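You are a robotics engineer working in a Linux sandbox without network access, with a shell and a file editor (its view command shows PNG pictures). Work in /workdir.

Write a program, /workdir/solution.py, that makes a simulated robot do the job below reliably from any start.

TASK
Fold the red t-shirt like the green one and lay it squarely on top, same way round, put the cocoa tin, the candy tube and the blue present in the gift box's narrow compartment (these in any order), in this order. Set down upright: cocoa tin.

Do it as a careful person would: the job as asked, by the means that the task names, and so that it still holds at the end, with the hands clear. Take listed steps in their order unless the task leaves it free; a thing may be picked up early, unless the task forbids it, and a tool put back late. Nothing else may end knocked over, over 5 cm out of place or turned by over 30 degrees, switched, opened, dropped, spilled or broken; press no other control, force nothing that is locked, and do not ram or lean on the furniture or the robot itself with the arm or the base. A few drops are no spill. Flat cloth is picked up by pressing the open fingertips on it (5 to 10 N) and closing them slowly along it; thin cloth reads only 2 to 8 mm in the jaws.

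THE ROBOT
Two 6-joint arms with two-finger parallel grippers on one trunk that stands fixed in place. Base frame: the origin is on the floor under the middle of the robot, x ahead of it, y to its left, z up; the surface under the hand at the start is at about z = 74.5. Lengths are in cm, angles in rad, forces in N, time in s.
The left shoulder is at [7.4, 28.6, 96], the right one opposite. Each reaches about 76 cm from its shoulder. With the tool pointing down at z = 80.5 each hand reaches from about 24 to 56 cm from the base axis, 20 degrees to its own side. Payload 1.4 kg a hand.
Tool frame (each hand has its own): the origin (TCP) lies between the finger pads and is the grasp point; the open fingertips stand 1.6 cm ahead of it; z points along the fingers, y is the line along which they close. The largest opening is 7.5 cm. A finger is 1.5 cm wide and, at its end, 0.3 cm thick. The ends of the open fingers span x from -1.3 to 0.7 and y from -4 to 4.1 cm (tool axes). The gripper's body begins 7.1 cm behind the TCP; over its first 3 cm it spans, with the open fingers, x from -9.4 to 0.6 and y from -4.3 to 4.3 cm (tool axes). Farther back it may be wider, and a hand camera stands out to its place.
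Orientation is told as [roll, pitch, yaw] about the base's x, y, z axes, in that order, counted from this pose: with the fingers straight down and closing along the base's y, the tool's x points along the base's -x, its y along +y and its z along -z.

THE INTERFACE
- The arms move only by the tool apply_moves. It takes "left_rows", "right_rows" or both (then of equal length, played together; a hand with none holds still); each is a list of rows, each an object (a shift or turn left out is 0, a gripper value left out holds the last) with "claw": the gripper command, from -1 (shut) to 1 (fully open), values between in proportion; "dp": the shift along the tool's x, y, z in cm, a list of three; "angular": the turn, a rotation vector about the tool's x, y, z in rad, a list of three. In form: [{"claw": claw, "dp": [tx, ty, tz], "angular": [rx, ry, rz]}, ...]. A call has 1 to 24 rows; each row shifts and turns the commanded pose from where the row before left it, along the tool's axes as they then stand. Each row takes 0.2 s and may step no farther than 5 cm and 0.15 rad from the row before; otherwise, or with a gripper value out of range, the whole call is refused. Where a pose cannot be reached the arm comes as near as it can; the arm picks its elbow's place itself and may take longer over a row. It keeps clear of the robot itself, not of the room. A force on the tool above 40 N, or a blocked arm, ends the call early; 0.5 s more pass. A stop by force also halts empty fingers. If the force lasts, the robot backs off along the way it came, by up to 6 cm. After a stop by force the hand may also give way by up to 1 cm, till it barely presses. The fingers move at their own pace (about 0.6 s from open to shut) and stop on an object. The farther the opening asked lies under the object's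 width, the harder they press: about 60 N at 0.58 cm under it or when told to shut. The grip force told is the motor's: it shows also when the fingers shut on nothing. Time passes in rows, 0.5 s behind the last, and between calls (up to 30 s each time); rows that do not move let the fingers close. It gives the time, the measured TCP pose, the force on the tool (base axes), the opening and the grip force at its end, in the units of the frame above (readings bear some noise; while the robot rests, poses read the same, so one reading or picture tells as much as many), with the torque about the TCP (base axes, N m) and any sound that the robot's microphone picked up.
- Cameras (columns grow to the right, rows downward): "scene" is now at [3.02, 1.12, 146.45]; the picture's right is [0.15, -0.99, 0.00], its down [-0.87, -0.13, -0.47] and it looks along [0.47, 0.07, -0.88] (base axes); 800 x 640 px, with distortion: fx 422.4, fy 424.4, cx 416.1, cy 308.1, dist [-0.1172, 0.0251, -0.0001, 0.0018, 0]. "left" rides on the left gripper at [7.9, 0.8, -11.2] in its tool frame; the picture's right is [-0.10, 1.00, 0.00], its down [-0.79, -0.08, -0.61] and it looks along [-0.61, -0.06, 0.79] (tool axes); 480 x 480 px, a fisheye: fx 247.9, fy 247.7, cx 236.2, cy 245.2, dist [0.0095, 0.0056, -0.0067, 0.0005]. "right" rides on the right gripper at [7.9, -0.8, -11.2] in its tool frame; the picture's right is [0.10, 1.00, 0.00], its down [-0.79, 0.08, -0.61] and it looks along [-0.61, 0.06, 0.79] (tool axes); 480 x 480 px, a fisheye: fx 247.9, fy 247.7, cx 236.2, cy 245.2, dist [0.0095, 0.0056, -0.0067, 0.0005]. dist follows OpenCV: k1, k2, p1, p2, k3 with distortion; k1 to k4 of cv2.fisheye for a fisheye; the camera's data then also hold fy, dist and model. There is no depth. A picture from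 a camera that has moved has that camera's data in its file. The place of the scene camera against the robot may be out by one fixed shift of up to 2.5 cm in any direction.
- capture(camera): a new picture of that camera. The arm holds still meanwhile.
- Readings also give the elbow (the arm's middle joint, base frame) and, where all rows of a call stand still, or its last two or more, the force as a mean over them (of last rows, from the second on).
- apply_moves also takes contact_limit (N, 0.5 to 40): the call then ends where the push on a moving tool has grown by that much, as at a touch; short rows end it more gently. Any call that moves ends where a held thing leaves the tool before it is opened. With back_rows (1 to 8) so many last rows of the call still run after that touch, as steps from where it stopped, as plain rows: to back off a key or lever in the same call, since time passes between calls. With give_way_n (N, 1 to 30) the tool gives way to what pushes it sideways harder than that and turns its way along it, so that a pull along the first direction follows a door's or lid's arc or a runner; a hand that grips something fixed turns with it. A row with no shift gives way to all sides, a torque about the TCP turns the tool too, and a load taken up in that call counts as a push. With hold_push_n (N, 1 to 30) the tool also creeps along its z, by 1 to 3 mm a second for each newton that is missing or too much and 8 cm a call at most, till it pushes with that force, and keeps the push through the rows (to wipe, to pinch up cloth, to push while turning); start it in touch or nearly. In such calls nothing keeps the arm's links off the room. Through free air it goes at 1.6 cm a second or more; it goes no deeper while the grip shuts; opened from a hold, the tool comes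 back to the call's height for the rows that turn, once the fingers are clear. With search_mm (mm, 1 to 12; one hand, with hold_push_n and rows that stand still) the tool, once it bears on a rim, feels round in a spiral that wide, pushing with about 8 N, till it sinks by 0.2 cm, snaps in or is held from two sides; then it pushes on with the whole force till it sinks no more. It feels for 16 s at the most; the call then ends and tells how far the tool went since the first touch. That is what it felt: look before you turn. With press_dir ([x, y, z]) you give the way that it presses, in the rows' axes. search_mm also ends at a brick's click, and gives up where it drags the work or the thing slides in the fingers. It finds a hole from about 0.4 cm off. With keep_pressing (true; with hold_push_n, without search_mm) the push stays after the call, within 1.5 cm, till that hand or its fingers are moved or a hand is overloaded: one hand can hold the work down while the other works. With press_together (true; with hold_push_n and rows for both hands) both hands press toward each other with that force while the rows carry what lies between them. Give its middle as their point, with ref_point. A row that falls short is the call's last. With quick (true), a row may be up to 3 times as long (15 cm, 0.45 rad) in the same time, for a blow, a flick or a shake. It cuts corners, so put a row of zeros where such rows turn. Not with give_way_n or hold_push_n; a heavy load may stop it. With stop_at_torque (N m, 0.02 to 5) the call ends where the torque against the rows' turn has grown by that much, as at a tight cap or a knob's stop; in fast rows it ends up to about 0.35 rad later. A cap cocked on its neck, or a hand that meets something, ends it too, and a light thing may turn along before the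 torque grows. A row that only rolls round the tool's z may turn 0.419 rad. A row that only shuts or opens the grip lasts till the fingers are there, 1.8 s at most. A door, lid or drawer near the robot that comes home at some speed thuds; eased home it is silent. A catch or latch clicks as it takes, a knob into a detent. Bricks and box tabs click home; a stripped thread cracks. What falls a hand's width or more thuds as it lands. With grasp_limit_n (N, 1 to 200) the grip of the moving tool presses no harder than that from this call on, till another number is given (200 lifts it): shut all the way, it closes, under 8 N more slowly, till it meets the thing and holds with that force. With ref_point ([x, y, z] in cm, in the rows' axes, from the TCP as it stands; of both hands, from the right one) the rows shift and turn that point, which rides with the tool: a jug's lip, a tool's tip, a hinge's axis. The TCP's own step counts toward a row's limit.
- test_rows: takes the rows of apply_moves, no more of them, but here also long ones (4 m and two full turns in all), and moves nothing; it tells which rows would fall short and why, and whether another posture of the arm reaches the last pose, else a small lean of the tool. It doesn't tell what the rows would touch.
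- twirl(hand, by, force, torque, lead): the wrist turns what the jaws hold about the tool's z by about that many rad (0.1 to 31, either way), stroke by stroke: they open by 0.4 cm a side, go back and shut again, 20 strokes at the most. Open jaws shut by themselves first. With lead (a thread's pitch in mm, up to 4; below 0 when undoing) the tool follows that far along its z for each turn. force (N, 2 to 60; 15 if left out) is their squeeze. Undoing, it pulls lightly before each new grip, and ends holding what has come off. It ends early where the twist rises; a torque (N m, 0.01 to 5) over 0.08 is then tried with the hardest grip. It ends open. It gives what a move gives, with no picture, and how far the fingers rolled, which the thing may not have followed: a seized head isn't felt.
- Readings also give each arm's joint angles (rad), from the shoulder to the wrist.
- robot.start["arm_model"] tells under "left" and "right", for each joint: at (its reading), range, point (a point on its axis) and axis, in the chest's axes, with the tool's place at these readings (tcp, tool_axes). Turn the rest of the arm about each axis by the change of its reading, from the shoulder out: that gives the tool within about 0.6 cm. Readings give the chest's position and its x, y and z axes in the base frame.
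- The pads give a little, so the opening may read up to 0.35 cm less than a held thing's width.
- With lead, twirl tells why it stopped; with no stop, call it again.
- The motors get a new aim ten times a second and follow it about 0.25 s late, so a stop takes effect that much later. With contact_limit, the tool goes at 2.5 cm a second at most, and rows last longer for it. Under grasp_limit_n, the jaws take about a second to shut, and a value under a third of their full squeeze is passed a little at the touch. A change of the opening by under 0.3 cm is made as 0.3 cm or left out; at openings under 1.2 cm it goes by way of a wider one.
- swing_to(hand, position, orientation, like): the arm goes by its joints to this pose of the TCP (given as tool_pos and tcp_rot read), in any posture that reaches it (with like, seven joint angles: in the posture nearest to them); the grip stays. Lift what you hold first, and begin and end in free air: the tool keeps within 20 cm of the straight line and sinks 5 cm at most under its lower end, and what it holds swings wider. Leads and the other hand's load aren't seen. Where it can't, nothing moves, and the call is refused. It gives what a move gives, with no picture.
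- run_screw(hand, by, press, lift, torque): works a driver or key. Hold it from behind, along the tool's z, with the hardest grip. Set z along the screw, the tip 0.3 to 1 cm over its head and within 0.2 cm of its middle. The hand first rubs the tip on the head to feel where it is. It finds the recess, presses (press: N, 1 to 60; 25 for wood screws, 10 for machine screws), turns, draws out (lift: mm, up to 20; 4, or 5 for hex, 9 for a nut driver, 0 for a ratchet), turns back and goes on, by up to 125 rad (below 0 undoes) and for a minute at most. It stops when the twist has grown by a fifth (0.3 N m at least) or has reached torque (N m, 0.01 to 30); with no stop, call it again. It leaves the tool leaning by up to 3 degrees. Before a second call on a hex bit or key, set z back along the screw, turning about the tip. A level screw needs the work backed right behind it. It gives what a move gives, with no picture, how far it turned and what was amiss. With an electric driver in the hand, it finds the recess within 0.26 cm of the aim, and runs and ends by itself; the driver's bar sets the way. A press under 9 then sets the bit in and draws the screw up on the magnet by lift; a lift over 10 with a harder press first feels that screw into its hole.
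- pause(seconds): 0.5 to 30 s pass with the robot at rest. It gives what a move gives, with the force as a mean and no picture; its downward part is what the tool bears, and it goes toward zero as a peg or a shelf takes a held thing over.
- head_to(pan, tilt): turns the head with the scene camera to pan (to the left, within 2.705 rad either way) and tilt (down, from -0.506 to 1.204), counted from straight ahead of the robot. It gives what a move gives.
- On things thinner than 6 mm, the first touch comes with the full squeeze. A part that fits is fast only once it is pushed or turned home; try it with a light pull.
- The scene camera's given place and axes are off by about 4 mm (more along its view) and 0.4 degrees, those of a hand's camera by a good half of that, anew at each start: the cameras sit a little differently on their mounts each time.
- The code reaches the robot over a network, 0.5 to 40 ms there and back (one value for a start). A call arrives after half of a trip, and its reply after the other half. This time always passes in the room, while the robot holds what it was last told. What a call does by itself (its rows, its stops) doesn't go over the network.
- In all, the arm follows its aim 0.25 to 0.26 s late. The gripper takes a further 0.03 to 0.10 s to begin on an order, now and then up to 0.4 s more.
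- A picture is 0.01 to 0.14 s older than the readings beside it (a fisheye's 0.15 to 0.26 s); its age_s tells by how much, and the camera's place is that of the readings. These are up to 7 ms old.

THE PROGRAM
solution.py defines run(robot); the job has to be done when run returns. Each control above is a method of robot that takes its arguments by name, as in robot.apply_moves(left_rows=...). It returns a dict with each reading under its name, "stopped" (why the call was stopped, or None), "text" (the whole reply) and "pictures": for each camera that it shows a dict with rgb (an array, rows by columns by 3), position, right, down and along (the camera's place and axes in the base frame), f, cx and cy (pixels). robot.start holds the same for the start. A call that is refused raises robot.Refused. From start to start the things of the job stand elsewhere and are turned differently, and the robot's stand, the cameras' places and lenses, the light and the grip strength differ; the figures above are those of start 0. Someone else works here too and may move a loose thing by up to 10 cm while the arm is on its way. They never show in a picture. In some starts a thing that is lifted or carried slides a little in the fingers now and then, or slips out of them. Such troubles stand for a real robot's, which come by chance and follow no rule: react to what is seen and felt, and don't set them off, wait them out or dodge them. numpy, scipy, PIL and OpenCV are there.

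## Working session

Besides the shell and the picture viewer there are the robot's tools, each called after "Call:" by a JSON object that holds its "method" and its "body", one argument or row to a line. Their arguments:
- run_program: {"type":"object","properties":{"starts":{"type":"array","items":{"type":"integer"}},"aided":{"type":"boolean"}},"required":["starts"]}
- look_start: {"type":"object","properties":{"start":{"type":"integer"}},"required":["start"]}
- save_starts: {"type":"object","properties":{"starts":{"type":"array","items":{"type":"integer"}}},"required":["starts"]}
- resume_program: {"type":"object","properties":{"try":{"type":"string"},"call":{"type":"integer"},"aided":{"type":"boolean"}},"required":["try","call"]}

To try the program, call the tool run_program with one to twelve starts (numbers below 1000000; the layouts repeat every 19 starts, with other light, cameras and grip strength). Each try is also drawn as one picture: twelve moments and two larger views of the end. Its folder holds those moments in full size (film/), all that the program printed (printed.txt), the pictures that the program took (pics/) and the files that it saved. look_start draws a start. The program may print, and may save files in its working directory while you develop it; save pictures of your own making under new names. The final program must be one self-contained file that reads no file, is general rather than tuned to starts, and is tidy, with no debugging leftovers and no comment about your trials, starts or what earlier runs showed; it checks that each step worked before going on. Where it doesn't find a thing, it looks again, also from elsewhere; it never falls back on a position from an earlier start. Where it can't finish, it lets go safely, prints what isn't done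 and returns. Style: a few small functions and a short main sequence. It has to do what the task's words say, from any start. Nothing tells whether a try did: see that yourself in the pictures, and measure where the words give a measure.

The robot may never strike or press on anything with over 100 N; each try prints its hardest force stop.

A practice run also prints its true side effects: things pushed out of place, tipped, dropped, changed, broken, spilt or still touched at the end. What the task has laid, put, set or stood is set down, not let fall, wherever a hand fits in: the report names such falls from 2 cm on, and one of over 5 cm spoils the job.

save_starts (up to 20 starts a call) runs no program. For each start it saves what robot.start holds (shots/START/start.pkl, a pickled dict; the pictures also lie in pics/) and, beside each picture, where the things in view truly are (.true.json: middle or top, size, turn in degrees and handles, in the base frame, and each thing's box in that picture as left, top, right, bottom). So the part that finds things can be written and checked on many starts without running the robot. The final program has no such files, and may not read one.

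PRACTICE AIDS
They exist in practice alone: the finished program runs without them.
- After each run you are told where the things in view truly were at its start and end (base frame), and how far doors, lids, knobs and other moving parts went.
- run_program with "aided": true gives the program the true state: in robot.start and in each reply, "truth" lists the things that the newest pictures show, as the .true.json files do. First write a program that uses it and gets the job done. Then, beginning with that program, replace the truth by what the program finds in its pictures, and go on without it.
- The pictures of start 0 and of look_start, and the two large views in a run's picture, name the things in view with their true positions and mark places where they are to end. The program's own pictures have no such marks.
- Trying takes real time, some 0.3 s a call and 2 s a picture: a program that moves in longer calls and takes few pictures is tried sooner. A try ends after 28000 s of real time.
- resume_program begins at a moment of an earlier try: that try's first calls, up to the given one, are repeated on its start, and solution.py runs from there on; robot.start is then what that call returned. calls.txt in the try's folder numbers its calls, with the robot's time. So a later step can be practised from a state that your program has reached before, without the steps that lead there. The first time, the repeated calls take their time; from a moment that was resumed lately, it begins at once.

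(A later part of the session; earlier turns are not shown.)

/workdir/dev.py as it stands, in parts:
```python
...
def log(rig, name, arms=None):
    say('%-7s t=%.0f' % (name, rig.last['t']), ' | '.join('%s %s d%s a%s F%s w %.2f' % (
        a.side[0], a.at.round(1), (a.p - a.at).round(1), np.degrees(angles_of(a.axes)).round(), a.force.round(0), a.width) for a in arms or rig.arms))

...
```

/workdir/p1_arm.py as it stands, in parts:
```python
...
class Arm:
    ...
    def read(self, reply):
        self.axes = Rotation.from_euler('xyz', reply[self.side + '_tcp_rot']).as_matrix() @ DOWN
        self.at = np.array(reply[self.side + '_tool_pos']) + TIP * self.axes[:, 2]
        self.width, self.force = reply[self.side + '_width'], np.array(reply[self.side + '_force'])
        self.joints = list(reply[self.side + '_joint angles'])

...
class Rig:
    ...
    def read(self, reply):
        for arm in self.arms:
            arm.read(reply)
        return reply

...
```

Call:
{"method": "run_program", "body": {
  "starts": [30,28,33,44,31,49,47,19,29,25,52,56],
  "aided": true
}}

```text
start 30: the program ran to its end; ended at 360 s after 236 calls; force stops 0; side effects: none; picture: runs/035_start30/film.png
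truly, at the start (base frame, cm): red t-shirt middle [47.8, 33.8, 74.7], its own corners (two of the hem, then the upper outer ends) [[23.4, 19.2, 74.7], [26.1, 52.3, 74.7], [61.3, 58.0, 74.8], [57.2, 7.8, 74.8]], the middle of its top edge [68.0, 32.2, 74.7], 100% lying open; cocoa tin middle [25.0, -34.4, 77.5], turned 103.0 degrees; gift box's narrow compartment top [56.3, -12.6, 74.9], turned -97.0 degrees; candy tube middle [32.9, -34.2, 78.2], turned -83.0 degrees; blue present middle [53.6, -36.7, 76.3], turned -22.0 degrees; folded green t-shirt middle [38.3, -10.5, 75.9], turned -97.0 degrees; flat gift box middle [43.2, -11.0, 76.0], turned -97.0 degrees
truly, at the end (base frame, cm): red t-shirt middle [36.5, -7.8, 78.1], its own corners (two of the hem, then the upper outer ends) [[40.4, -2.6, 78.7], [43.2, -11.6, 77.1], [39.4, -10.2, 77.1], [43.4, -9.9, 77.2]], the middle of its top edge [46.7, -8.1, 77.3], 29% lying open; cocoa tin middle [55.6, -13.0, 77.9], turned 63.0 degrees; gift box's narrow compartment top [56.3, -12.6, 74.9], turned -97.0 degrees; candy tube middle [56.5, -6.3, 78.6], turned -40.0 degrees; blue present middle [55.5, -19.9, 76.7], turned -6.0 degrees; folded green t-shirt middle [38.3, -10.5, 75.9], turned -97.0 degrees; flat gift box middle [43.2, -11.0, 76.0], turned -97.0 degrees
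Done.

start 28: the program ran to its end; ended at 341 s after 234 calls; force stops 0; side effects: none; picture: runs/035_start28/film.png
truly, at the start (base frame, cm): red t-shirt middle [52.1, 31.6, 74.7], its own corners (two of the hem, then the upper outer ends) [[31.5, 11.9, 74.7], [26.9, 44.9, 74.7], [60.0, 58.1, 74.8], [66.9, 8.2, 74.8]], the middle of its top edge [72.2, 34.4, 74.7], 100% lying open; cocoa tin middle [33.7, -32.9, 77.5], turned -52.0 degrees; gift box's narrow compartment top [64.0, -11.3, 74.9], turned -95.0 degrees; candy tube middle [54.4, -32.6, 78.2], turned 80.0 degrees; blue present middle [47.0, -31.7, 76.3], turned 43.0 degrees; folded green t-shirt middle [45.9, -9.7, 75.9], turned -96.0 degrees; flat gift box middle [50.8, -10.1, 76.0], turned -95.0 degrees
truly, at the end (base frame, cm): red t-shirt middle [44.6, -7.9, 78.1], its own corners (two of the hem, then the upper outer ends) [[53.1, -2.4, 78.3], [53.2, -13.6, 77.1], [47.4, -6.8, 77.1], [47.0, -11.7, 77.5]], the middle of its top edge [55.3, -7.7, 77.1], 29% lying open; cocoa tin middle [63.9, -11.4, 77.9], turned -77.0 degrees; gift box's narrow compartment top [63.9, -11.3, 74.9], turned -95.0 degrees; candy tube middle [64.7, -4.5, 78.6], turned 88.0 degrees; blue present middle [63.3, -18.7, 76.7], turned -5.0 degrees
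Done.

start 33: the program ran to its end; ended at 344 s after 218 calls; force stops 0; side effects: none; picture: runs/035_start33/film.png
truly, at the start (base frame, cm): red t-shirt middle [54.1, 32.3, 74.7], its own corners (two of the hem, then the upper outer ends) [[30.1, 16.9, 74.7], [31.9, 50.1, 74.7], [66.9, 56.8, 74.8], [64.2, 6.4, 74.8]], the middle of its top edge [74.4, 31.2, 74.7], 100% lying open; cocoa tin middle [53.6, -35.0, 77.5], turned 94.0 degrees; gift box's narrow compartment top [68.0, -10.5, 74.9], turned -83.0 degrees; candy tube middle [29.4, -20.3, 78.2], turned 56.0 degrees; blue present middle [31.1, -31.9, 76.3], turned -124.0 degrees; folded green t-shirt middle [50.0, -12.7, 75.9], turned -84.0 degrees; flat gift box middle [54.9, -12.1, 76.0], turned -83.0 degrees
truly, at the end (base frame, cm): red t-shirt middle [47.4, -10.5, 78.1], its own corners (two of the hem, then the upper outer ends) [[52.3, -5.7, 78.1], [57.7, -12.0, 77.1], [50.9, -9.6, 77.1], [50.0, -14.9, 77.9]], the middle of its top edge [58.2, -7.5, 77.1], 28% lying open; cocoa tin middle [68.4, -10.7, 77.9], turned 109.0 degrees; gift box's narrow compartment top [67.9, -10.5, 74.9], turned -83.0 degrees; candy tube middle [66.7, -3.7, 78.6], turned 10.0 degrees; blue present middle [69.4, -17.4, 76.7], turned -65.0 degrees
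Done.

start 44: the program ran to its end; ended at 309 s after 203 calls; force stops 0; side effects: none; picture: runs/035_start44/film.png
truly, at the start (base frame, cm): red t-shirt middle [48.3, 29.6, 74.7], its own corners (two of the hem, then the upper outer ends) [[22.6, 17.3, 74.7], [28.5, 50.1, 74.7], [64.1, 52.4, 74.8], [55.1, 2.7, 74.8]], the middle of its top edge [68.3, 26.0, 74.7], 100% lying open; cocoa tin middle [29.7, -40.2, 77.5], turned 3.0 degrees; gift box's narrow compartment top [55.5, -14.9, 74.9], turned -95.0 degrees; candy tube middle [35.6, -32.3, 78.2], turned 63.0 degrees; blue present middle [51.0, -41.0, 76.3], turned -109.0 degrees; folded green t-shirt middle [37.4, -13.3, 75.9], turned -96.0 degrees; flat gift box middle [42.3, -13.7, 76.0], turned -95.0 degrees
truly, at the end (base frame, cm): red t-shirt middle [35.9, -11.3, 78.0], its own corners (two of the hem, then the upper outer ends) [[46.7, -8.6, 77.9], [46.9, -15.9, 77.1], [36.3, -8.9, 77.1], [35.5, -12.0, 77.5]], the middle of its top edge [46.3, -12.6, 78.2], 29% lying open; cocoa tin middle [54.9, -15.8, 77.9], turned 10.0 degrees; gift box's narrow compartment top [55.5, -14.9, 74.9], turned -95.0 degrees; candy tube middle [55.9, -9.0, 78.6], turned 63.0 degrees; blue present middle [54.9, -22.5, 76.7], turned -94.0 degrees; folded green t-shirt middle [37.8, -11.7, 75.9], turned -93.0 degrees; flat gift box middle [42.3, -13.7, 76.0], turned -95.0 degrees
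Done.

start 31: the program ran to its end; ended at 324 s after 212 calls; force stops 0; side effects: none; picture: runs/035_start31/film.png
truly, at the start (base frame, cm): red t-shirt middle [57.6, 34.0, 74.7], its own corners (two of the hem, then the upper outer ends) [[33.2, 19.3, 74.7], [35.8, 52.5, 74.7], [71.0, 58.3, 74.8], [67.1, 8.0, 74.8]], the middle of its top edge [77.8, 32.5, 74.7], 100% lying open; cocoa tin middle [33.1, -38.5, 77.5], turned 88.0 degrees; gift box's narrow compartment top [66.2, -15.6, 74.9], turned -79.0 degrees; candy tube middle [39.5, -41.2, 78.2], turned 111.0 degrees; blue present middle [53.7, -40.6, 76.3], turned 122.0 degrees; folded green t-shirt middle [48.4, -19.1, 75.9], turned -79.0 degrees; flat gift box middle [53.2, -18.1, 76.0], turned -79.0 degrees
truly, at the end (base frame, cm): red t-shirt middle [47.4, -18.6, 78.1], its own corners (two of the hem, then the upper outer ends) [[55.1, -10.9, 77.8], [58.3, -21.2, 77.1], [48.5, -16.4, 77.1], [50.3, -22.5, 77.9]], the middle of its top edge [58.1, -15.7, 77.8], 29% lying open; cocoa tin middle [64.8, -9.2, 77.9], turned 138.0 degrees; gift box's narrow compartment top [66.1, -15.6, 74.9], turned -79.0 degrees; candy tube middle [66.6, -16.0, 78.6], turned 141.0 degrees; blue present middle [68.1, -22.6, 76.7], turned -151.0 degrees; folded green t-shirt middle [48.4, -18.2, 75.9], turned -78.0 degrees
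Done.

start 49: the program ran to its end; ended at 337 s after 233 calls; force stops 0; side effects: none; picture: runs/035_start49/film.png
truly, at the start (base frame, cm): red t-shirt middle [47.8, 33.8, 74.7], its own corners (two of the hem, then the upper outer ends) [[23.4, 19.2, 74.7], [26.1, 52.3, 74.7], [61.3, 58.0, 74.8], [57.2, 7.8, 74.8]], the middle of its top edge [68.0, 32.2, 74.7], 100% lying open; cocoa tin middle [25.0, -34.4, 77.5], turned 103.0 degrees; gift box's narrow compartment top [56.3, -12.6, 74.9], turned -97.0 degrees; candy tube middle [32.9, -34.2, 78.2], turned -83.0 degrees; blue present middle [53.6, -36.7, 76.3], turned -22.0 degrees; folded green t-shirt middle [38.3, -10.5, 75.9], turned -97.0 degrees; flat gift box middle [43.2, -11.0, 76.0], turned -97.0 degrees
truly, at the end (base frame, cm): red t-shirt middle [36.9, -8.3, 78.2], its own corners (two of the hem, then the upper outer ends) [[46.0, -8.6, 77.2], [46.7, -11.5, 77.1], [39.7, -6.7, 77.1], [37.5, -10.3, 78.1]], the middle of its top edge [47.2, -9.3, 78.0], 27% lying open; cocoa tin middle [56.8, -12.4, 77.9], turned 138.0 degrees; gift box's narrow compartment top [56.3, -12.6, 74.9], turned -97.0 degrees; candy tube middle [57.0, -6.2, 78.6], turned -69.0 degrees; blue present middle [55.4, -19.9, 76.7], turned -7.0 degrees; folded green t-shirt middle [38.4, -9.2, 75.9], turned -95.0 degrees
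Done.

start 47: the program ran to its end; ended at 323 s after 217 calls; force stops 0; side effects: none; picture: runs/035_start47/film.png
truly, at the start (base frame, cm): red t-shirt middle [52.1, 31.6, 74.7], its own corners (two of the hem, then the upper outer ends) [[31.5, 11.9, 74.7], [26.9, 44.9, 74.7], [60.0, 58.1, 74.8], [66.9, 8.2, 74.8]], the middle of its top edge [72.2, 34.4, 74.7], 100% lying open; cocoa tin middle [33.7, -32.9, 77.5], turned -52.0 degrees; gift box's narrow compartment top [64.0, -11.3, 74.9], turned -95.0 degrees; candy tube middle [54.4, -32.6, 78.2], turned 80.0 degrees; blue present middle [47.0, -31.7, 76.3], turned 43.0 degrees; folded green t-shirt middle [45.9, -9.7, 75.9], turned -96.0 degrees; flat gift box middle [50.8, -10.1, 76.0], turned -95.0 degrees
truly, at the end (base frame, cm): red t-shirt middle [44.1, -7.7, 78.1], its own corners (two of the hem, then the upper outer ends) [[52.1, -3.5, 78.7], [51.8, -13.1, 77.1], [47.6, -7.5, 77.1], [48.0, -12.2, 77.5]], the middle of its top edge [54.2, -8.5, 77.1], 29% lying open; cocoa tin middle [64.1, -11.5, 77.9], turned -30.0 degrees; gift box's narrow compartment top [64.0, -11.3, 74.9], turned -95.0 degrees; candy tube middle [64.8, -4.7, 78.6], turned 92.0 degrees; blue present middle [62.9, -18.8, 76.7], turned 87.0 degrees; folded green t-shirt middle [45.9, -9.6, 75.9], turned -96.0 degrees
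Done.

start 19: the program ran to its end; ended at 327 s after 218 calls; force stops 0; side effects: none; picture: runs/035_start19/film.png
truly, at the start (base frame, cm): red t-shirt middle [45.0, 32.1, 74.7], its own corners (two of the hem, then the upper outer ends) [[21.6, 15.8, 74.7], [22.1, 49.1, 74.7], [56.9, 57.1, 74.8], [56.1, 6.7, 74.8]], the middle of its top edge [65.3, 31.8, 74.7], 100% lying open; cocoa tin middle [37.2, -37.6, 77.5], turned -13.0 degrees; gift box's narrow compartment top [61.1, -13.6, 74.9], turned -89.0 degrees; candy tube middle [28.7, -40.2, 78.2], turned 169.0 degrees; blue present middle [52.3, -39.6, 76.3], turned -17.0 degrees; folded green t-shirt middle [42.9, -13.9, 75.9], turned -89.0 degrees; flat gift box middle [47.8, -13.8, 76.0], turned -89.0 degrees
truly, at the end (base frame, cm): red t-shirt middle [41.3, -12.0, 78.1], its own corners (two of the hem, then the upper outer ends) [[50.3, -8.6, 77.1], [51.6, -15.0, 77.1], [44.4, -10.3, 77.1], [44.8, -15.4, 78.4]], the middle of its top edge [52.3, -11.2, 77.7], 28% lying open; cocoa tin middle [61.8, -6.3, 77.9], turned 5.0 degrees; gift box's narrow compartment top [61.1, -13.6, 74.9], turned -89.0 degrees; candy tube middle [60.6, -14.0, 78.6], turned -146.0 degrees; blue present middle [61.3, -21.0, 76.7], turned 0.0 degrees; folded green t-shirt middle [43.3, -12.5, 75.9], turned -87.0 degrees; flat gift box middle [47.8, -13.8, 76.0], turned -89.0 degrees
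Done.

start 29: the program ran to its end; ended at 315 s after 214 calls; force stops 0; side effects: none; picture: runs/035_start29/film.png
truly, at the start (base frame, cm): red t-shirt middle [45.0, 30.3, 74.7], its own corners (two of the hem, then the upper outer ends) [[21.3, 14.4, 74.7], [22.5, 47.7, 74.7], [57.4, 55.1, 74.8], [55.6, 4.7, 74.8]], the middle of its top edge [65.3, 29.6, 74.7], 100% lying open; cocoa tin middle [21.1, -32.1, 77.5], turned 86.0 degrees; gift box's narrow compartment top [48.3, -9.9, 74.9], turned -89.0 degrees; candy tube middle [37.9, -28.5, 78.2], turned 172.0 degrees; blue present middle [46.2, -35.1, 76.3], turned -108.0 degrees; folded green t-shirt middle [30.1, -10.2, 75.9], turned -90.0 degrees; flat gift box middle [35.0, -10.1, 76.0], turned -89.0 degrees
truly, at the end (base frame, cm): red t-shirt middle [29.0, -9.3, 78.2], its own corners (two of the hem, then the upper outer ends) [[38.1, -4.4, 77.2], [38.4, -13.2, 77.1], [33.2, -6.5, 77.1], [30.2, -11.6, 77.5]], the middle of its top edge [39.4, -9.0, 77.1], 27% lying open; cocoa tin middle [48.5, -10.5, 77.9], turned 60.0 degrees; gift box's narrow compartment top [48.3, -9.9, 74.9], turned -89.0 degrees; candy tube middle [48.2, -3.9, 78.6], turned 172.0 degrees; blue present middle [48.2, -17.5, 76.7], turned -92.0 degrees; folded green t-shirt middle [30.1, -10.1, 75.9], turned -90.0 degrees; flat gift box middle [35.0, -10.1, 76.0], turned -89.0 degrees
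Done.

start 25: the program ran to its end; ended at 322 s after 216 calls; force stops 0; side effects: none; picture: runs/035_start25/film.png
truly, at the start (base frame, cm): red t-shirt middle [48.3, 29.6, 74.7], its own corners (two of the hem, then the upper outer ends) [[22.6, 17.3, 74.7], [28.5, 50.1, 74.7], [64.1, 52.4, 74.8], [55.1, 2.7, 74.8]], the middle of its top edge [68.3, 26.0, 74.7], 100% lying open; cocoa tin middle [29.7, -40.2, 77.5], turned 3.0 degrees; gift box's narrow compartment top [55.5, -14.9, 74.9], turned -95.0 degrees; candy tube middle [35.6, -32.3, 78.2], turned 63.0 degrees; blue present middle [51.0, -41.0, 76.3], turned -109.0 degrees; folded green t-shirt middle [37.4, -13.3, 75.9], turned -96.0 degrees; flat gift box middle [42.3, -13.7, 76.0], turned -95.0 degrees
truly, at the end (base frame, cm): red t-shirt middle [35.6, -12.2, 78.1], its own corners (two of the hem, then the upper outer ends) [[43.6, -8.0, 77.4], [44.6, -18.0, 77.3], [38.5, -9.0, 77.1], [36.7, -14.5, 77.5]], the middle of its top edge [46.1, -14.3, 77.3], 28% lying open; cocoa tin middle [55.2, -15.7, 77.9], turned 12.0 degrees; gift box's narrow compartment top [55.5, -14.9, 74.9], turned -95.0 degrees; candy tube middle [56.0, -8.8, 78.6], turned 63.0 degrees; blue present middle [54.9, -22.5, 76.7], turned -94.0 degrees; folded green t-shirt middle [37.7, -12.5, 75.9], turned -94.0 degrees; flat gift box middle [42.3, -13.7, 76.0], turned -95.0 degrees
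Done.

start 52: the program ran to its end; ended at 335 s after 210 calls; force stops 0; side effects: none; picture: runs/035_start52/film.png
truly, at the start (base frame, cm): red t-shirt middle [54.1, 32.3, 74.7], its own corners (two of the hem, then the upper outer ends) [[30.1, 16.9, 74.7], [31.9, 50.1, 74.7], [66.9, 56.8, 74.8], [64.2, 6.4, 74.8]], the middle of its top edge [74.4, 31.2, 74.7], 100% lying open; cocoa tin middle [53.6, -35.0, 77.5], turned 94.0 degrees; gift box's narrow compartment top [68.0, -10.5, 74.9], turned -83.0 degrees; candy tube middle [29.4, -20.3, 78.2], turned 56.0 degrees; blue present middle [31.1, -31.9, 76.3], turned -124.0 degrees; folded green t-shirt middle [50.0, -12.7, 75.9], turned -84.0 degrees; flat gift box middle [54.9, -12.1, 76.0], turned -83.0 degrees
truly, at the end (base frame, cm): red t-shirt middle [47.6, -11.2, 78.1], its own corners (two of the hem, then the upper outer ends) [[52.7, -6.0, 78.1], [59.4, -17.7, 77.1], [49.8, -11.0, 77.1], [48.5, -16.8, 77.5]], the middle of its top edge [57.3, -9.2, 77.1], 28% lying open; cocoa tin middle [68.0, -10.7, 77.9], turned 110.0 degrees; gift box's narrow compartment top [68.0, -10.5, 74.9], turned -83.0 degrees; candy tube middle [67.4, -3.8, 78.6], turned 10.0 degrees; blue present middle [69.2, -17.3, 76.7], turned -65.0 degrees
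Done.

start 56: the program ran to its end; ended at 320 s after 208 calls; force stops 0; side effects: none; picture: runs/035_start56/film.png
truly, at the start (base frame, cm): red t-shirt middle [56.5, 22.1, 74.7], its own corners (two of the hem, then the upper outer ends) [[31.6, 8.2, 74.7], [35.4, 41.3, 74.7], [70.8, 45.9, 74.8], [65.1, -4.2, 74.8]], the middle of its top edge [76.7, 19.8, 74.7], 100% lying open; cocoa tin middle [42.4, -45.2, 77.5], turned -66.0 degrees; gift box's narrow compartment top [67.9, -18.0, 74.9], turned -84.0 degrees; candy tube middle [50.0, -49.2, 78.2], turned -130.0 degrees; blue present middle [54.8, -41.1, 76.3], turned -81.0 degrees; folded green t-shirt middle [49.9, -20.0, 75.9], turned -84.0 degrees; flat gift box middle [54.7, -19.4, 76.0], turned -84.0 degrees
truly, at the end (base frame, cm): red t-shirt middle [47.7, -18.9, 78.2], its own corners (two of the hem, then the upper outer ends) [[57.8, -13.2, 78.5], [56.6, -23.3, 78.3], [50.1, -17.8, 77.1], [50.9, -23.4, 77.5]], the middle of its top edge [57.7, -16.8, 77.8], 27% lying open; cocoa tin middle [68.0, -19.0, 77.9], turned -37.0 degrees; gift box's narrow compartment top [67.9, -18.0, 74.9], turned -84.0 degrees; candy tube middle [67.7, -11.7, 78.6], turned -76.0 degrees; blue present middle [69.3, -25.5, 76.7], turned -65.0 degrees; door middle [-5.0, 83.4, 99.9], turned to 0.0 degrees (shut 0.0, open 100.0); folded green t-shirt middle [49.8, -20.0, 75.9], turned -84.0 degrees
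truly, parts that move: door turns from 0 (shut) to 100 (open) degrees: 0 at the start, 0 to 0 on the way, 0 at the end
Done.
```

```bash
cd /workdir && mkdir -p old/035 && cp p*.py main1.py old/035/ && python sum.py 035 | cut -c1-200; for d in $(ls -d runs/035_* | sort -t t -k3 -n); do echo -n "${d#*start}: "; grep -E "^TRUE (LAID|PAT)" $d/log.txt | awk '{printf "%s ", $NF}'; grep -E "^corner|^edges" $d/log.txt | tr '\n' ' '; grep -A1 "^corner" $d/log.txt | grep -o "a\[.*\] F[^w]*" | tr '\n' ' '; echo; done; python fin.py v/f.png 6 10 79.5 $(ls -d runs/035_* | sort -t t -k3 -n)
```

```text
 19 -11.1,  9.1 -12.4, -7.6   8.4, -8.2   8.4,  9.6 n  9.1, 0.8 80.8 | 21.2 -7.4..-7.4 | 0.19, 0.23 0.23 0.72 0.8
 25 -11.1,  9.8 -12.3, -8.6   6.8,-10.9   8.8,  7.6 n  8.5,-1.2 80.2 | 22.2 -7.8..-7.8 | 0.2, 0.22 0.22 0.78 0.66 RETRY set
 28 -11.0, 10.5 -11.6, -6.3   7.1, -9.3   9.4, 10.1 n  9.1, 2.9 81.0 | 21.2 -8.0..-7.6 | 0.23, 0.16 0.23 0.67 0.62 RETRY   t=220 r [ 46.  -29.7  79.8] d[-0.3 -0.5 -0.7] a[-47.  25.   1. RETRY set
 29 -10.8,  7.4 -10.0, -8.6   9.2, -8.8   8.1, 10.0 n  9.3, 1.1 81.0 | 21.8 -7.7..-7.2 | 0.21, 0.21 0.25 0.74 0.8
 30 -12.0, 10.2 -12.4, -8.5   3.0, -9.3   8.8, 11.9 n  8.0, 3.4 80.7 | 20.5 -7.6..-7.3 | 0.23, 0.14 0.22 0.7 0.68 LAPSE [('right', "row 1 (row 1: the arm can't take that pose from this RETRY   t=248 r
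 31 -10.7,  8.4 -10.7, -8.8   9.9, -9.4   9.0,  9.2 n 10.0, 0.5 80.7 | 21.1 -7.6..-7.2 | 0.2, 0.24 0.16 0.76 0.72 RETRY set
 33 -12.6,  9.7 -11.6, -6.9   8.0, -5.7   8.4, 11.5 n  8.8, 4.3 80.4 | 21.1 -7.6..-6.8 | 0.2, 0.23 0.26 0.73 0.76 LAPSE [('right', "row 1 (row 1: the arm can't take that pose from this
 44 -10.6, 10.7 -11.4, -9.6  10.2, -9.4   8.5,  7.7 n  8.5,-0.5 80.4 | 22.3 -8.0..-8.1 | 0.29, 0.24 0.22 0.72 0.72
 47 -10.9, 10.1 -12.7, -7.3   6.1,-10.1   8.6, 11.5 n  8.1, 2.1 80.3 | 21.3 -7.6..-6.9 | 0.2, 0.22 0.21 0.76 0.83 LAPSE [('right', "row 1 (row 1: the arm can't take that pose from this
 49 -10.7,  9.0 -11.7, -8.3   6.6,-10.4   9.0,  8.3 n  8.8, 0.7 80.4 | 22.2 -6.7..-7.0 | 0.25, 0.22 0.24 0.68 0.72 LAPSE [('right', "row 1 (row 1: the arm can't take that pose from this RETRY set
 52 -11.8, 11.9  -9.7, -7.3   9.1, -8.1   9.4,  9.7 n  7.5, 2.8 80.4 | 21.0 -8.0..-7.2 | 0.24, 0.19 0.22 0.77 0.75 LAPSE [('right', "row 1 (row 1: the arm can't take that pose from this LAPSE stopped 
 56 -11.4,  9.9 -12.2, -7.2   6.2, -9.4   8.1, 10.6 n  8.2, 2.4 80.4 | 22.1 -7.0..-6.7 | 0.23, 0.25 0.2 0.72 0.69
    -11.1   9.9 -11.6  -8.0   7.5  -9.4   8.7   9.8   8.7   1.6  80.4
      0.6   1.1   0.9   0.9   1.9   1.3   0.4   1.4   0.6   1.6   0.3
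19: 83.2 81.8 81.2 81.1 81.1 81.1 81.1 81.1 80.8 corner 24.1 -4.5 edges [-12.   10.3  -8.6  11.4] a[25. 32.  7.] F[-0. -2.  9.]  
25: 82.6 80.8 80.4 80.3 80.2 80.3 80.3 80.3 80.2 corner 20.9 -7.1 edges [-12.5   9.2  -9.8  11. ] a[17. 23.  6.] F[-1. -3. 10.]  
28: 82.4 81.3 81.3 81.5 81.5 81.5 81.5 81.1 81.0 corner 20.9 -3.4 edges [-12.2  10.1  -9.1  11.8] a[19. 36.  7.] F[-3. -5.  9.]  
29: 83.1 85.1 85.2 83.6 83.6 83.6 83.6 83.5 81.0 corner 21.8 -4.9 edges [-11.1   9.8  -9.7  11.3] a[16. 21.  8.] F[-3. -5. 12.]  
30: 82.5 81.1 81.2 81.3 81.3 81.1 80.9 80.6 80.7 corner 21.1 -0.5 edges [-13.    8.8  -9.3  12.1] a[28. 45.  9.] F[-4. -7. 14.]  
31: 82.8 81.2 81.2 81.3 81.3 81.3 81.3 80.7 80.7 corner 21.7 -6.0 edges [-11.   10.6  -9.7  10.7] a[18. 31.  6.] F[-1. -2.  8.]  
33: 83.2 81.0 80.9 80.7 80.7 80.7 80.6 80.7 80.4 corner 23.0 -4.7 edges [-12.8   9.1  -7.6  12.1] a[24. 35.  8.] F[-3. -6. 14.]  
44: 84.2 81.2 80.7 80.6 80.4 80.4 80.4 80.4 80.4 corner 23.2 -7.7 edges [-11.9  10.4  -8.9  12.2] a[14. 23.  6.] F[-2. -0. 10.]  
47: 82.8 80.7 80.6 80.5 80.3 80.3 80.3 80.3 80.3 corner 20.6 -1.7 edges [-12.9   8.6  -9.8  11.8] a[20. 39.  8.] F[-4. -3. 12.]  
49: 81.8 80.9 80.5 80.6 80.6 80.6 80.6 80.5 80.4 corner 24.7 -3.1 edges [-12.    9.6  -8.7  11.6] a[25. 40.  9.] F[-2. -6. 14.]  
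52: 82.7 81.0 81.0 81.0 81.0 81.0 80.9 80.4 80.4 corner 22.3 -4.8 edges [-12.7   9.1  -8.7  12.2] a[28. 30.  7.] F[ 2.  1. 10.]  
56: 82.5 80.9 80.9 80.8 80.5 80.4 80.4 80.4 80.4 corner 22.0 -3.7 edges [-12.4   9.6  -9.1  11. ] a[12. 33.  8.] F[-3. -4. 12.]  
```

View /workdir/v/f.png

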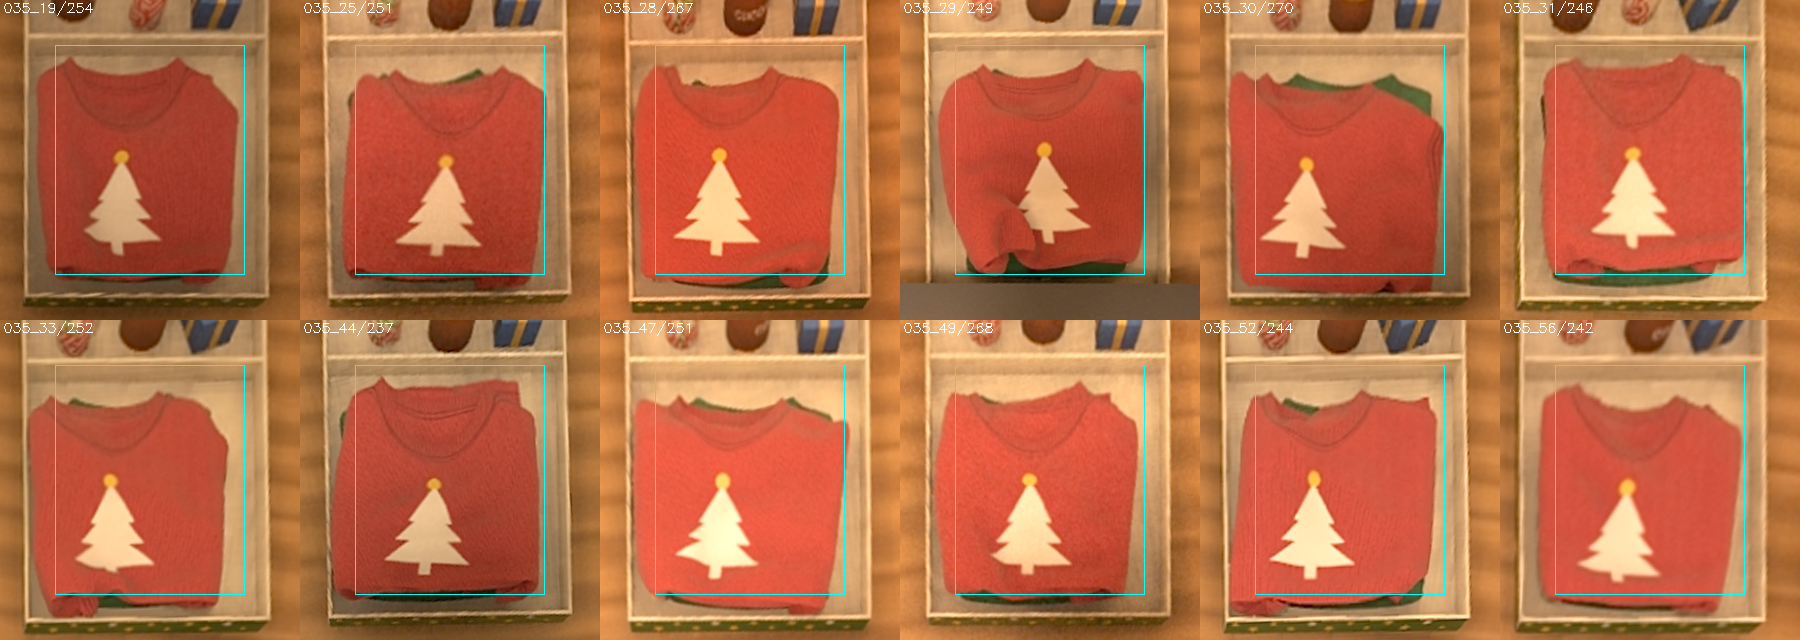

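```bash
cd /workdir && cat > pats.py <<'E'
import sys,glob,re,json,numpy as np
for d in sorted(glob.glob(f'runs/{sys.argv[1]}_*'),key=lambda d:int(d.split('start')[1])):
    L=open(d+'/log.txt').read().splitlines(); s=''
    for l in L:
        if l.startswith(('TRUE LAID','TRUE PAT','TRUE END')):
            n=np.array(re.search(r'neck \[(.*?)\]',l)[1].split(),float); s+=' %4.1f'%n[1]
    f=[re.search(r'r \[(.*?)\].*F\[(.*?)\]',l) for l in L if l.startswith('pat')]
    print(d[14:],s,'|',' '.join('%.1f/%d'%(float(m[1].split()[2]),float(m[2].split()[2])) for m in f))
E
python pats.py 035; python sum.py 035 LAID | cut -c1-75; grep -h -B1 -A1 "LAPSE\|^RETRY  " runs/035_*/log.txt | cut -c1-230
```

```text
19  -0.5 -0.5  0.9  1.1  1.1  0.9  0.8  0.8  0.8  0.8 | 78.4/6 78.2/5 78.3/4 78.2/5 78.2/4 78.3/5 78.3/5 78.0/5
25  -2.2 -1.6 -1.5 -1.3 -1.0 -1.2 -1.2 -1.3 -1.2 -1.2 | 77.8/2 77.9/4 78.0/4 78.0/3 77.9/1 78.0/3 77.7/4 77.6/3
28  -0.7 -0.3  0.3  1.9  3.2  3.2  3.1  2.9  2.9  2.9 | 78.1/4 78.3/7 78.4/5 78.4/5 78.2/3 78.2/4 78.3/4 78.2/7
29   0.0  0.8  1.4  1.7  1.7  1.6  1.2  1.1  1.1  1.1 | 78.0/6 78.2/8 78.0/6 77.6/4 77.9/2 77.7/4 77.8/5 78.0/7
30  -0.8  1.2  2.0  4.1  3.9  3.9  3.5  3.3  3.4  3.4 | 78.3/5 78.5/7 78.5/6 77.9/4 78.0/4 78.4/6 78.1/8 78.3/7
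31   0.2  0.1  0.5  0.8  0.8  0.7  0.7  0.5  0.5  0.5 | 77.9/5 78.1/6 78.2/5 78.2/4 78.0/4 78.1/5 78.1/4 78.1/4
33  -0.5 -0.3  1.1  2.5  2.7  2.7  2.6  2.5  2.5  4.3 | 78.3/6 78.5/6 78.6/6 78.3/3 78.2/6 78.4/4 78.4/3 78.3/3
44  -1.2 -0.9 -0.4 -0.4 -0.1 -0.4 -0.4 -0.5 -0.5 -0.5 | 77.7/4 77.8/4 77.8/5 77.8/3 77.7/2 77.9/2 77.7/4 77.6/5
47  -0.8 -0.0  1.3  2.2  2.2  2.1  2.0  2.0  2.0  2.1 | 78.3/5 78.4/6 78.4/5 77.8/2 78.0/4 78.2/5 78.2/5 78.0/5
49  -1.9 -1.6 -0.2  0.9  1.3  0.9  0.8  0.6  0.7  0.7 | 78.4/6 78.4/7 78.5/6 78.1/5 78.1/4 78.3/6 78.2/9 78.0/7
52  -1.5  0.2  0.5  2.5  2.5  2.5  2.5  2.4  2.4  2.8 | 78.3/6 78.4/6 78.7/5 77.9/5 78.1/7 78.3/4 78.4/4 78.1/3
56  -1.4  0.0  0.2  1.5  3.0  2.8  2.6  2.4  2.4  2.4 | 78.0/7 78.2/5 78.1/5 78.1/4 78.1/3 78.1/4 78.1/5 78.1/3
 19 -10.2,  4.4 -12.1, -7.6   8.9, -8.7   8.8,  7.4 n  9.6,-0.5 83.2 | 21.2
 25  -8.6,  6.4 -11.9, -8.8   7.7,-10.8   9.0,  5.8 n  8.8,-2.2 82.6 | 22.2
 28  -9.6,  6.2 -10.4, -8.0   7.7,-11.3   9.0,  7.3 n  9.3,-0.7 82.4 | 21.2
 29  -9.8,  4.9  -9.6, -8.3  10.5, -8.6   9.3,  7.1 n  9.8, 0.0 83.1 | 21.8
 30  -9.2,  5.5 -12.2, -8.6   6.5, -9.6   9.0,  6.1 n  8.1,-0.8 82.5 | 20.5
 31 -10.4,  4.9 -10.7, -7.9  10.2, -9.2  11.5,  4.7 n 10.1, 0.2 82.8 | 21.1
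 33 -11.0,  4.6 -12.1, -8.4   8.8, -8.5  10.5,  4.7 n  9.1,-0.5 83.2 | 21.1
 44  -9.8,  5.3 -11.4, -9.3  10.8, -8.9   8.2,  8.0 n  8.9,-1.2 84.2 | 22.3
 47  -8.7,  6.9 -12.5, -7.2   6.1,-11.5   8.7,  7.8 n  8.8,-0.8 82.8 | 21.3
 49  -8.7,  6.0 -11.5, -8.9   7.3,-11.5   8.9,  4.7 n  8.9,-1.9 81.8 | 22.2
 52 -11.5,  4.2 -10.8, -7.7   8.9,-10.7   9.4,  4.7 n  8.8,-1.5 82.7 | 21.0
 56 -10.0,  5.9 -11.9, -7.7   6.8,-11.4   8.2,  6.4 n  8.7,-1.4 82.5 | 22.1
     -9.8   5.4 -11.7  -8.2   8.2 -10.1   9.0   6.2   8.9  -0.8  82.8
      0.9   0.8   0.8   0.6   1.5   1.2   0.9   1.2   0.5   0.7   0.6
refind blue present -0.14 [5.5 0.9 3.8] 10.0
RETRY   t=220 r [ 46.  -29.7  79.8] d[-0.3 -0.5 -0.7] a[-47.  25.   1.] F[-0.  1.  1.] w 6.81
the blue present is no longer where it was
--
there   t=39 l [46.6 46.8 75.8] d[-0.4 -0.4 -1.1] a[95.  2.  6.] F[1. 1. 1.] w 0.23 | r [49.8 22.6 77.8] d[-1.8 -2.4 -4.4] a[ 92.  41. -44.] F[2. 3. 5.] w 0.13
LAPSE [('right', "row 1 (row 1: the arm can't take that pose from this posture; short by 0.0 cm and 0.14 rad)")]
wiped   t=54 l [49.9 47.1 75.3] d[-0.2 -0.4 -0.8] a[95.  2.  5.] F[-6. -2.  1.] w 2.03 | r [53.  24.1 78.7] d[-1.6 -3.5 -8. ] a[ 82.  55. -51.] F[-6. -4.  7.] w 2.00
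--
   want [ 34.9 -34.9  79.3]
RETRY   t=248 r [ 35.9 -35.   79.7] d[ 0.5  0.1 -0. ] a[-5. 25. -0.] F[-2.  0.  0.] w 0.00
missed the candy tube
--
there   t=38 l [46.7 44.5 76.1] d[-0.7 -0.4 -1.4] a[94.  1.  7.] F[ 0. -0.  2.] w 0.20 | r [48.8 18.  77.1] d[-0.4 -2.4 -2.7] a[ 93.  35. -30.] F[1. 4. 5.] w 0.20
LAPSE [('right', "row 1 (row 1: the arm can't take that pose from this posture; short by 0.0 cm and 0.087 rad)")]
wiped   t=43 l [49.7 44.7 75. ] d[-0.2 -0.4 -1. ] a[94.  2.  8.] F[-6. -2.  0.] w 2.01 | r [52.9 18.8 77.7] d[-1.  -2.9 -5.3] a[ 90.  42. -35.] F[-5. -3.  5.] w 1.98
--
there   t=37 l [44.5 46.6 76.1] d[ 0.4  0.2 -0.8] a[97.  0. 12.] F[-4. -2.  1.] w 0.20 | r [48.9 19.3 76.7] d[-0.8 -1.6 -2. ] a[ 97.  33. -34.] F[2. 3. 4.] w 0.21
LAPSE [('right', "row 1 (row 1: the arm can't take that pose from this posture; short by 0.0 cm and 0.07 rad)")]
wiped   t=43 l [48.6 47.8 75.4] d[-0.2 -0.5 -0.9] a[98.  1. 10.] F[-6. -2.  0.] w 1.99 | r [52.2 20.1 77.3] d[-0.6 -1.8 -3.9] a[ 95.  38. -38.] F[-6. -3.  4.] w 2.00
--
there   t=50 l [45.1 45.8 76.4] d[ 0.3  0.1 -1. ] a[98. -0. 11.] F[-3. -2.  1.] w 0.25 | r [49.4 21.2 77.6] d[-1.4 -1.8 -3.9] a[ 95.  36. -39.] F[1. 2. 5.] w 0.20
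LAPSE [('right', "row 1 (row 1: the arm can't take that pose from this posture; short by 0.0 cm and 0.105 rad)")]
wiped   t=56 l [49.  46.9 75. ] d[-0.2 -0.5 -0.7] a[98.  1. 10.] F[-4. -1.  1.] w 1.99 | r [53.  23.1 78.3] d[-1.5 -3.2 -7. ] a[ 88.  47. -46.] F[-6. -5.  7.] w 1.98
--
there   t=39 l [46.4 45.1 76.2] d[-0.5 -0.4 -1.1] a[96.  1.  8.] F[1. 1. 1.] w 0.24 | r [49.8 16.9 76.9] d[-0.5 -2.2 -2.2] a[ 96.  34. -30.] F[2. 4. 4.] w 0.19
LAPSE [('right', "row 1 (row 1: the arm can't take that pose from this posture; short by 0.0 cm and 0.087 rad)")]
wiped   t=53 l [49.8 45.6 75.2] d[-0.4 -0.5 -0.8] a[96.  2.  7.] F[-6. -2.  0.] w 2.02 | r [53.6 17.4 77.5] d[-0.8 -2.4 -4.4] a[ 93.  40. -35.] F[-5. -5.  3.] w 1.96
--
fix right [-0.7  1.1 -0.6] [-2.  6.  0.] 0.99 203
LAPSE stopped in row 1 (right hand): the held thing left the tool; the commanded pose is now the measured one
TROUBLE t=245 r [ 69.2 -17.4  81. ] d[0. 0. 0.] a[26. 41. -0.] F[3. 1. 0.] w 2.38
stopped in row 1 (right hand): the held thing left the tool; the commanded pose is now the measured one
RETRY   t=248 r [ 66.  -18.4  85.2] d[ 0.2 -0.4  1.6] a[25. 39.  0.] F[6. 1. 1.] w 5.98
stopped in row 1 (right hand): the held thing left the tool; the commanded pose is now the measured one
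```

```bash
cd /workdir && python sum.py 034 LAID | cut -c1-75; python pats.py 034 | cut -c1-20; grep -E "^TRUE (PAT|END)" runs/035_start33/log.txt | tail -3 | cut -c1-200; tail -n +118 runs/035_start33/calls.txt | head -22 | cut -c1-120
```

```text
 24  -9.8,  4.8 -11.1, -8.6   8.9, -9.4   8.9,  6.9 n 10.1, 0.3 82.6 | 21.3
 26  -8.7,  7.0 -10.4, -7.2   8.8,-10.1   9.6,  5.6 n 10.1,-1.4 82.9 | 21.7
 28  -9.8,  5.6 -11.3, -8.3   7.7,-10.0   8.2,  7.5 n  8.9,-0.3 83.8 | 20.6
 30  | 20.6 -3.7..-7.5 | 0.23, 0.0 0.18 0.22 0.65 0.0 0.67 0.23 0.77 RETRY 
 31 -11.0,  5.2 -11.8, -8.9   9.1,-10.6   9.7,  6.2 n  9.7,-1.8 83.8 | 21.0
 33  -6.4,  8.0 -10.8, -5.9   7.4,-11.5  10.7,  4.5 n  9.4,-0.9 83.3 | 21.0
 35  -8.7,  7.2 -10.8, -9.0   8.3,-10.0  10.9,  5.5 n 10.1,-0.1 82.9 | 21.2
 37  -8.5,  5.9 -10.5, -9.0   9.3,-10.4   9.0,  6.1 n 10.1,-2.5 82.2 | 21.7
 38  -9.6,  6.5 -11.2, -8.3   8.3,-10.6   9.5,  6.1 n  9.5,-0.4 82.2 | 21.3
 41  -8.8,  6.5 -11.1, -8.0   8.9, -9.6   9.3,  6.1 n  9.4,-1.6 82.7 | 21.5
 44 -10.5,  4.7 -11.3, -8.0   8.7,-10.1   9.4,  6.9 n 10.2,-0.6 84.0 | 21.3
 48 -10.8,  5.1  -9.0, -9.2   9.6, -8.7   9.0,  7.0 n  9.5, 0.2 83.4 | 21.4
     -9.6   5.9 -11.1  -8.3   8.8 -10.1   9.4   6.1   9.7  -0.6  82.9
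      1.2   1.0   0.7   0.9   0.6   0.7   0.7   0.8   0.4   0.9   0.6
24   0.3  1.8 | 78.2
26  -1.4  0.1 | 77.8
28  -0.3  0.3 | 78.4
30  | 
31  -1.8 -1.3 | 78.3
33  -0.9  0.6 | 78.3
35  -0.1  0.2 | 77.9
37  -2.5 -1.3 | 78.3
38  -0.4  1.0 | 78.4
41  -1.6  0.2 | 78.2
44  -0.6 -0.8 | 78.1
48   0.2  1.4 | 77.8
TRUE PAT corners [[8.7, 9.7], [-12.4, 8.8], [-12.4, -7.7], [7.2, -7.4]] own [[3.1, 5.3], [7.4, -1.9], [1.2, 1.6], [-0.7, -3.5]] neck [8.7 2.5] top 80.7
TRUE PAT corners [[8.6, 9.7], [-12.5, 9.0], [-12.4, -7.7], [7.1, -7.4]] own [[3.1, 5.3], [7.4, -1.9], [1.1, 1.6], [-0.7, -3.5]] neck [8.6 2.5] top 80.4
TRUE END corners [[8.4, 11.5], [-12.6, 9.7], [-11.6, -6.9], [8.0, -5.7]] own [[3.1, 6.8], [7.8, -0.1], [1.3, 3.0], [-0.1, -2.2]] neck [8.8 4.3] top 80.4
118 188.3 s apply_moves
119 189.3 s apply_moves
120 192.7 s apply_moves
121 194.2 s apply_moves
122 195.3 s apply_moves
123 198.1 s apply_moves
124 199.5 s apply_moves
125 200.4 s apply_moves
126 203.2 s apply_moves
127 204.6 s apply_moves
128 205.5 s apply_moves
129 208.1 s apply_moves
130 209.3 s apply_moves
131 210.4 s apply_moves
132 213.1 s apply_moves
133 214.4 s apply_moves
134 217.0 s apply_moves
135 218.0 s pause
136 218.0 s capture
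137 219.3 s pause
138 220.3 s pause
139 220.3 s capture
```

```bash
cd /workdir && for s in 29 28 52 30; do echo $s; grep -n "capture" runs/035_start$s/calls.txt | awk -F: '{print $2}' | awk '$2>120 && $2<200' | tr '\n' ';'; echo; grep "^laid" runs/035_start$s/log.txt | cut -c1-160; grep "^pat" runs/035_start$s/log.txt | cut -c1-40 | head -7 | tr '\n' ' '; grep "^true" runs/035_start$s/log.txt; done; sed -n 100,112p runs/035_start29/calls.txt
```

```text
29
97 142.2 s capture;103 152.6 s capture;109 161.2 s capture;
laid    t=160 l [34.7 -3.1 79.8] d[ 0.5  0.6 -1.3] a[ -6.  -5. -39.] F[-0. -0.  2.] w 0.70 | r [22.7 -6.7 80. ] d[-0.3 -1.2 -0.1] a[ 12.  23. -19.] F[1. 1. 0.] 
pat     t=172 r [22.  -5.7 78. ] d[-0.4  pat     t=178 r [26.6 -5.7 78.2] d[-0.7  pat     t=184 r [31.9 -5.4 78. ] d[-0.7  pat     t=189 r [36.9 -5.5 77.6] d[-0.3  pat     t=194 r [ 37.3 -17.3  77.9] d[-0 pat     t=198 r [ 30.3 -17.6  77.7] d[-0 pat     t=203 r [ 23.4 -17.9  77.8] d[-0 true (21.9 31.1 -2°) (35.0 -10.1 1°) (30.1 -10.2 0°)
28
91 127.9 s capture;97 138.7 s capture;103 147.2 s capture;
laid    t=146 l [51.1 -4.1 79.3] d[ 0.4  0.4 -1.4] a[ -6.   5. -43.] F[-3. -0.  2.] w 0.62 | r [37.3 -3.5 80.4] d[-0.1 -0.4 -0.5] a[ 13.  35. -22.] F[-0. -2.  1
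pat     t=164 r [37.4 -2.5 78.1] d[-0.9  pat     t=169 r [42.  -2.7 78.3] d[-1.1  pat     t=175 r [47.5 -3.  78.4] d[-1.2  pat     t=181 r [53.  -3.5 78.4] d[-1.3  pat     t=186 r [ 51.6 -15.7  78.2] d[-1 pat     t=191 r [ 44.7 -14.7  78.2] d[-1 pat     t=196 r [ 38.  -14.2  78.3] d[-1 true (29.2 28.4 8°) (50.8 -10.1 -5°) (45.9 -9.7 -6°)
52
80 123.0 s capture;93 147.0 s capture;99 155.6 s capture;
laid    t=155 l [54.  -7.5 81.2] d[ 0.8  0.8 -1.5] a[  1.  10. -40.] F[ 0. -1.  2.] w 0.66 | r [40.9 -8.  80.3] d[-0.2 -0.  -0.6] a[ 25.  39. -19.] F[-0. -2.  1
pat     t=173 r [40.3 -7.1 78.3] d[-0.9  pat     t=178 r [44.9 -6.3 78.4] d[-1.1  pat     t=184 r [50.7 -5.7 78.7] d[-1.5  pat     t=190 r [56.  -4.9 77.9] d[-1.4  pat     t=195 r [ 57.1 -17.   78.1] d[-1 pat     t=200 r [ 50.3 -17.6  78.3] d[-1 pat     t=205 r [ 43.4 -18.4  78.4] d[-1 true (31.0 33.5 -3°) (54.9 -12.1 7°) (50.0 -12.7 6°)
30
91 145.0 s capture;97 155.3 s capture;103 165.7 s capture;109 174.7 s capture;
laid    t=174 l [44.1 -4.8 80.4] d[ 0.3  0.5 -1.7] a[-11.  -4. -41.] F[-0. -1.  2.] w 0.67 | r [30.8 -3.6 80.4] d[-0.7 -0.9 -0.8] a[ 13.  23. -24.] F[-1. -1.  1
pat     t=187 r [31.1 -2.1 78.3] d[-0.8  pat     t=192 r [35.4 -2.5 78.5] d[-0.8  pat     t=198 r [40.9 -3.2 78.5] d[-1.   pat     t=203 r [46.  -3.7 77.9] d[-0.7  pat     t=208 r [ 44.4 -15.8  78. ] d[-0 pat     t=213 r [ 37.8 -14.6  78.4] d[-1 pat     t=218 r [ 30.7 -14.2  78.1] d[-0 true (24.8 35.8 -5°) (43.2 -11.0 -7°) (38.3 -10.5 -7°)
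100 148.1 s pause
101 151.6 s apply_moves
102 152.6 s pause
103 152.6 s capture
104 153.8 s pause
105 158.6 s apply_moves
106 159.4 s apply_moves
107 160.1 s apply_moves
108 161.2 s pause
109 161.2 s capture
110 162.2 s pause
111 163.3 s apply_moves
112 164.3 s apply_moves
```

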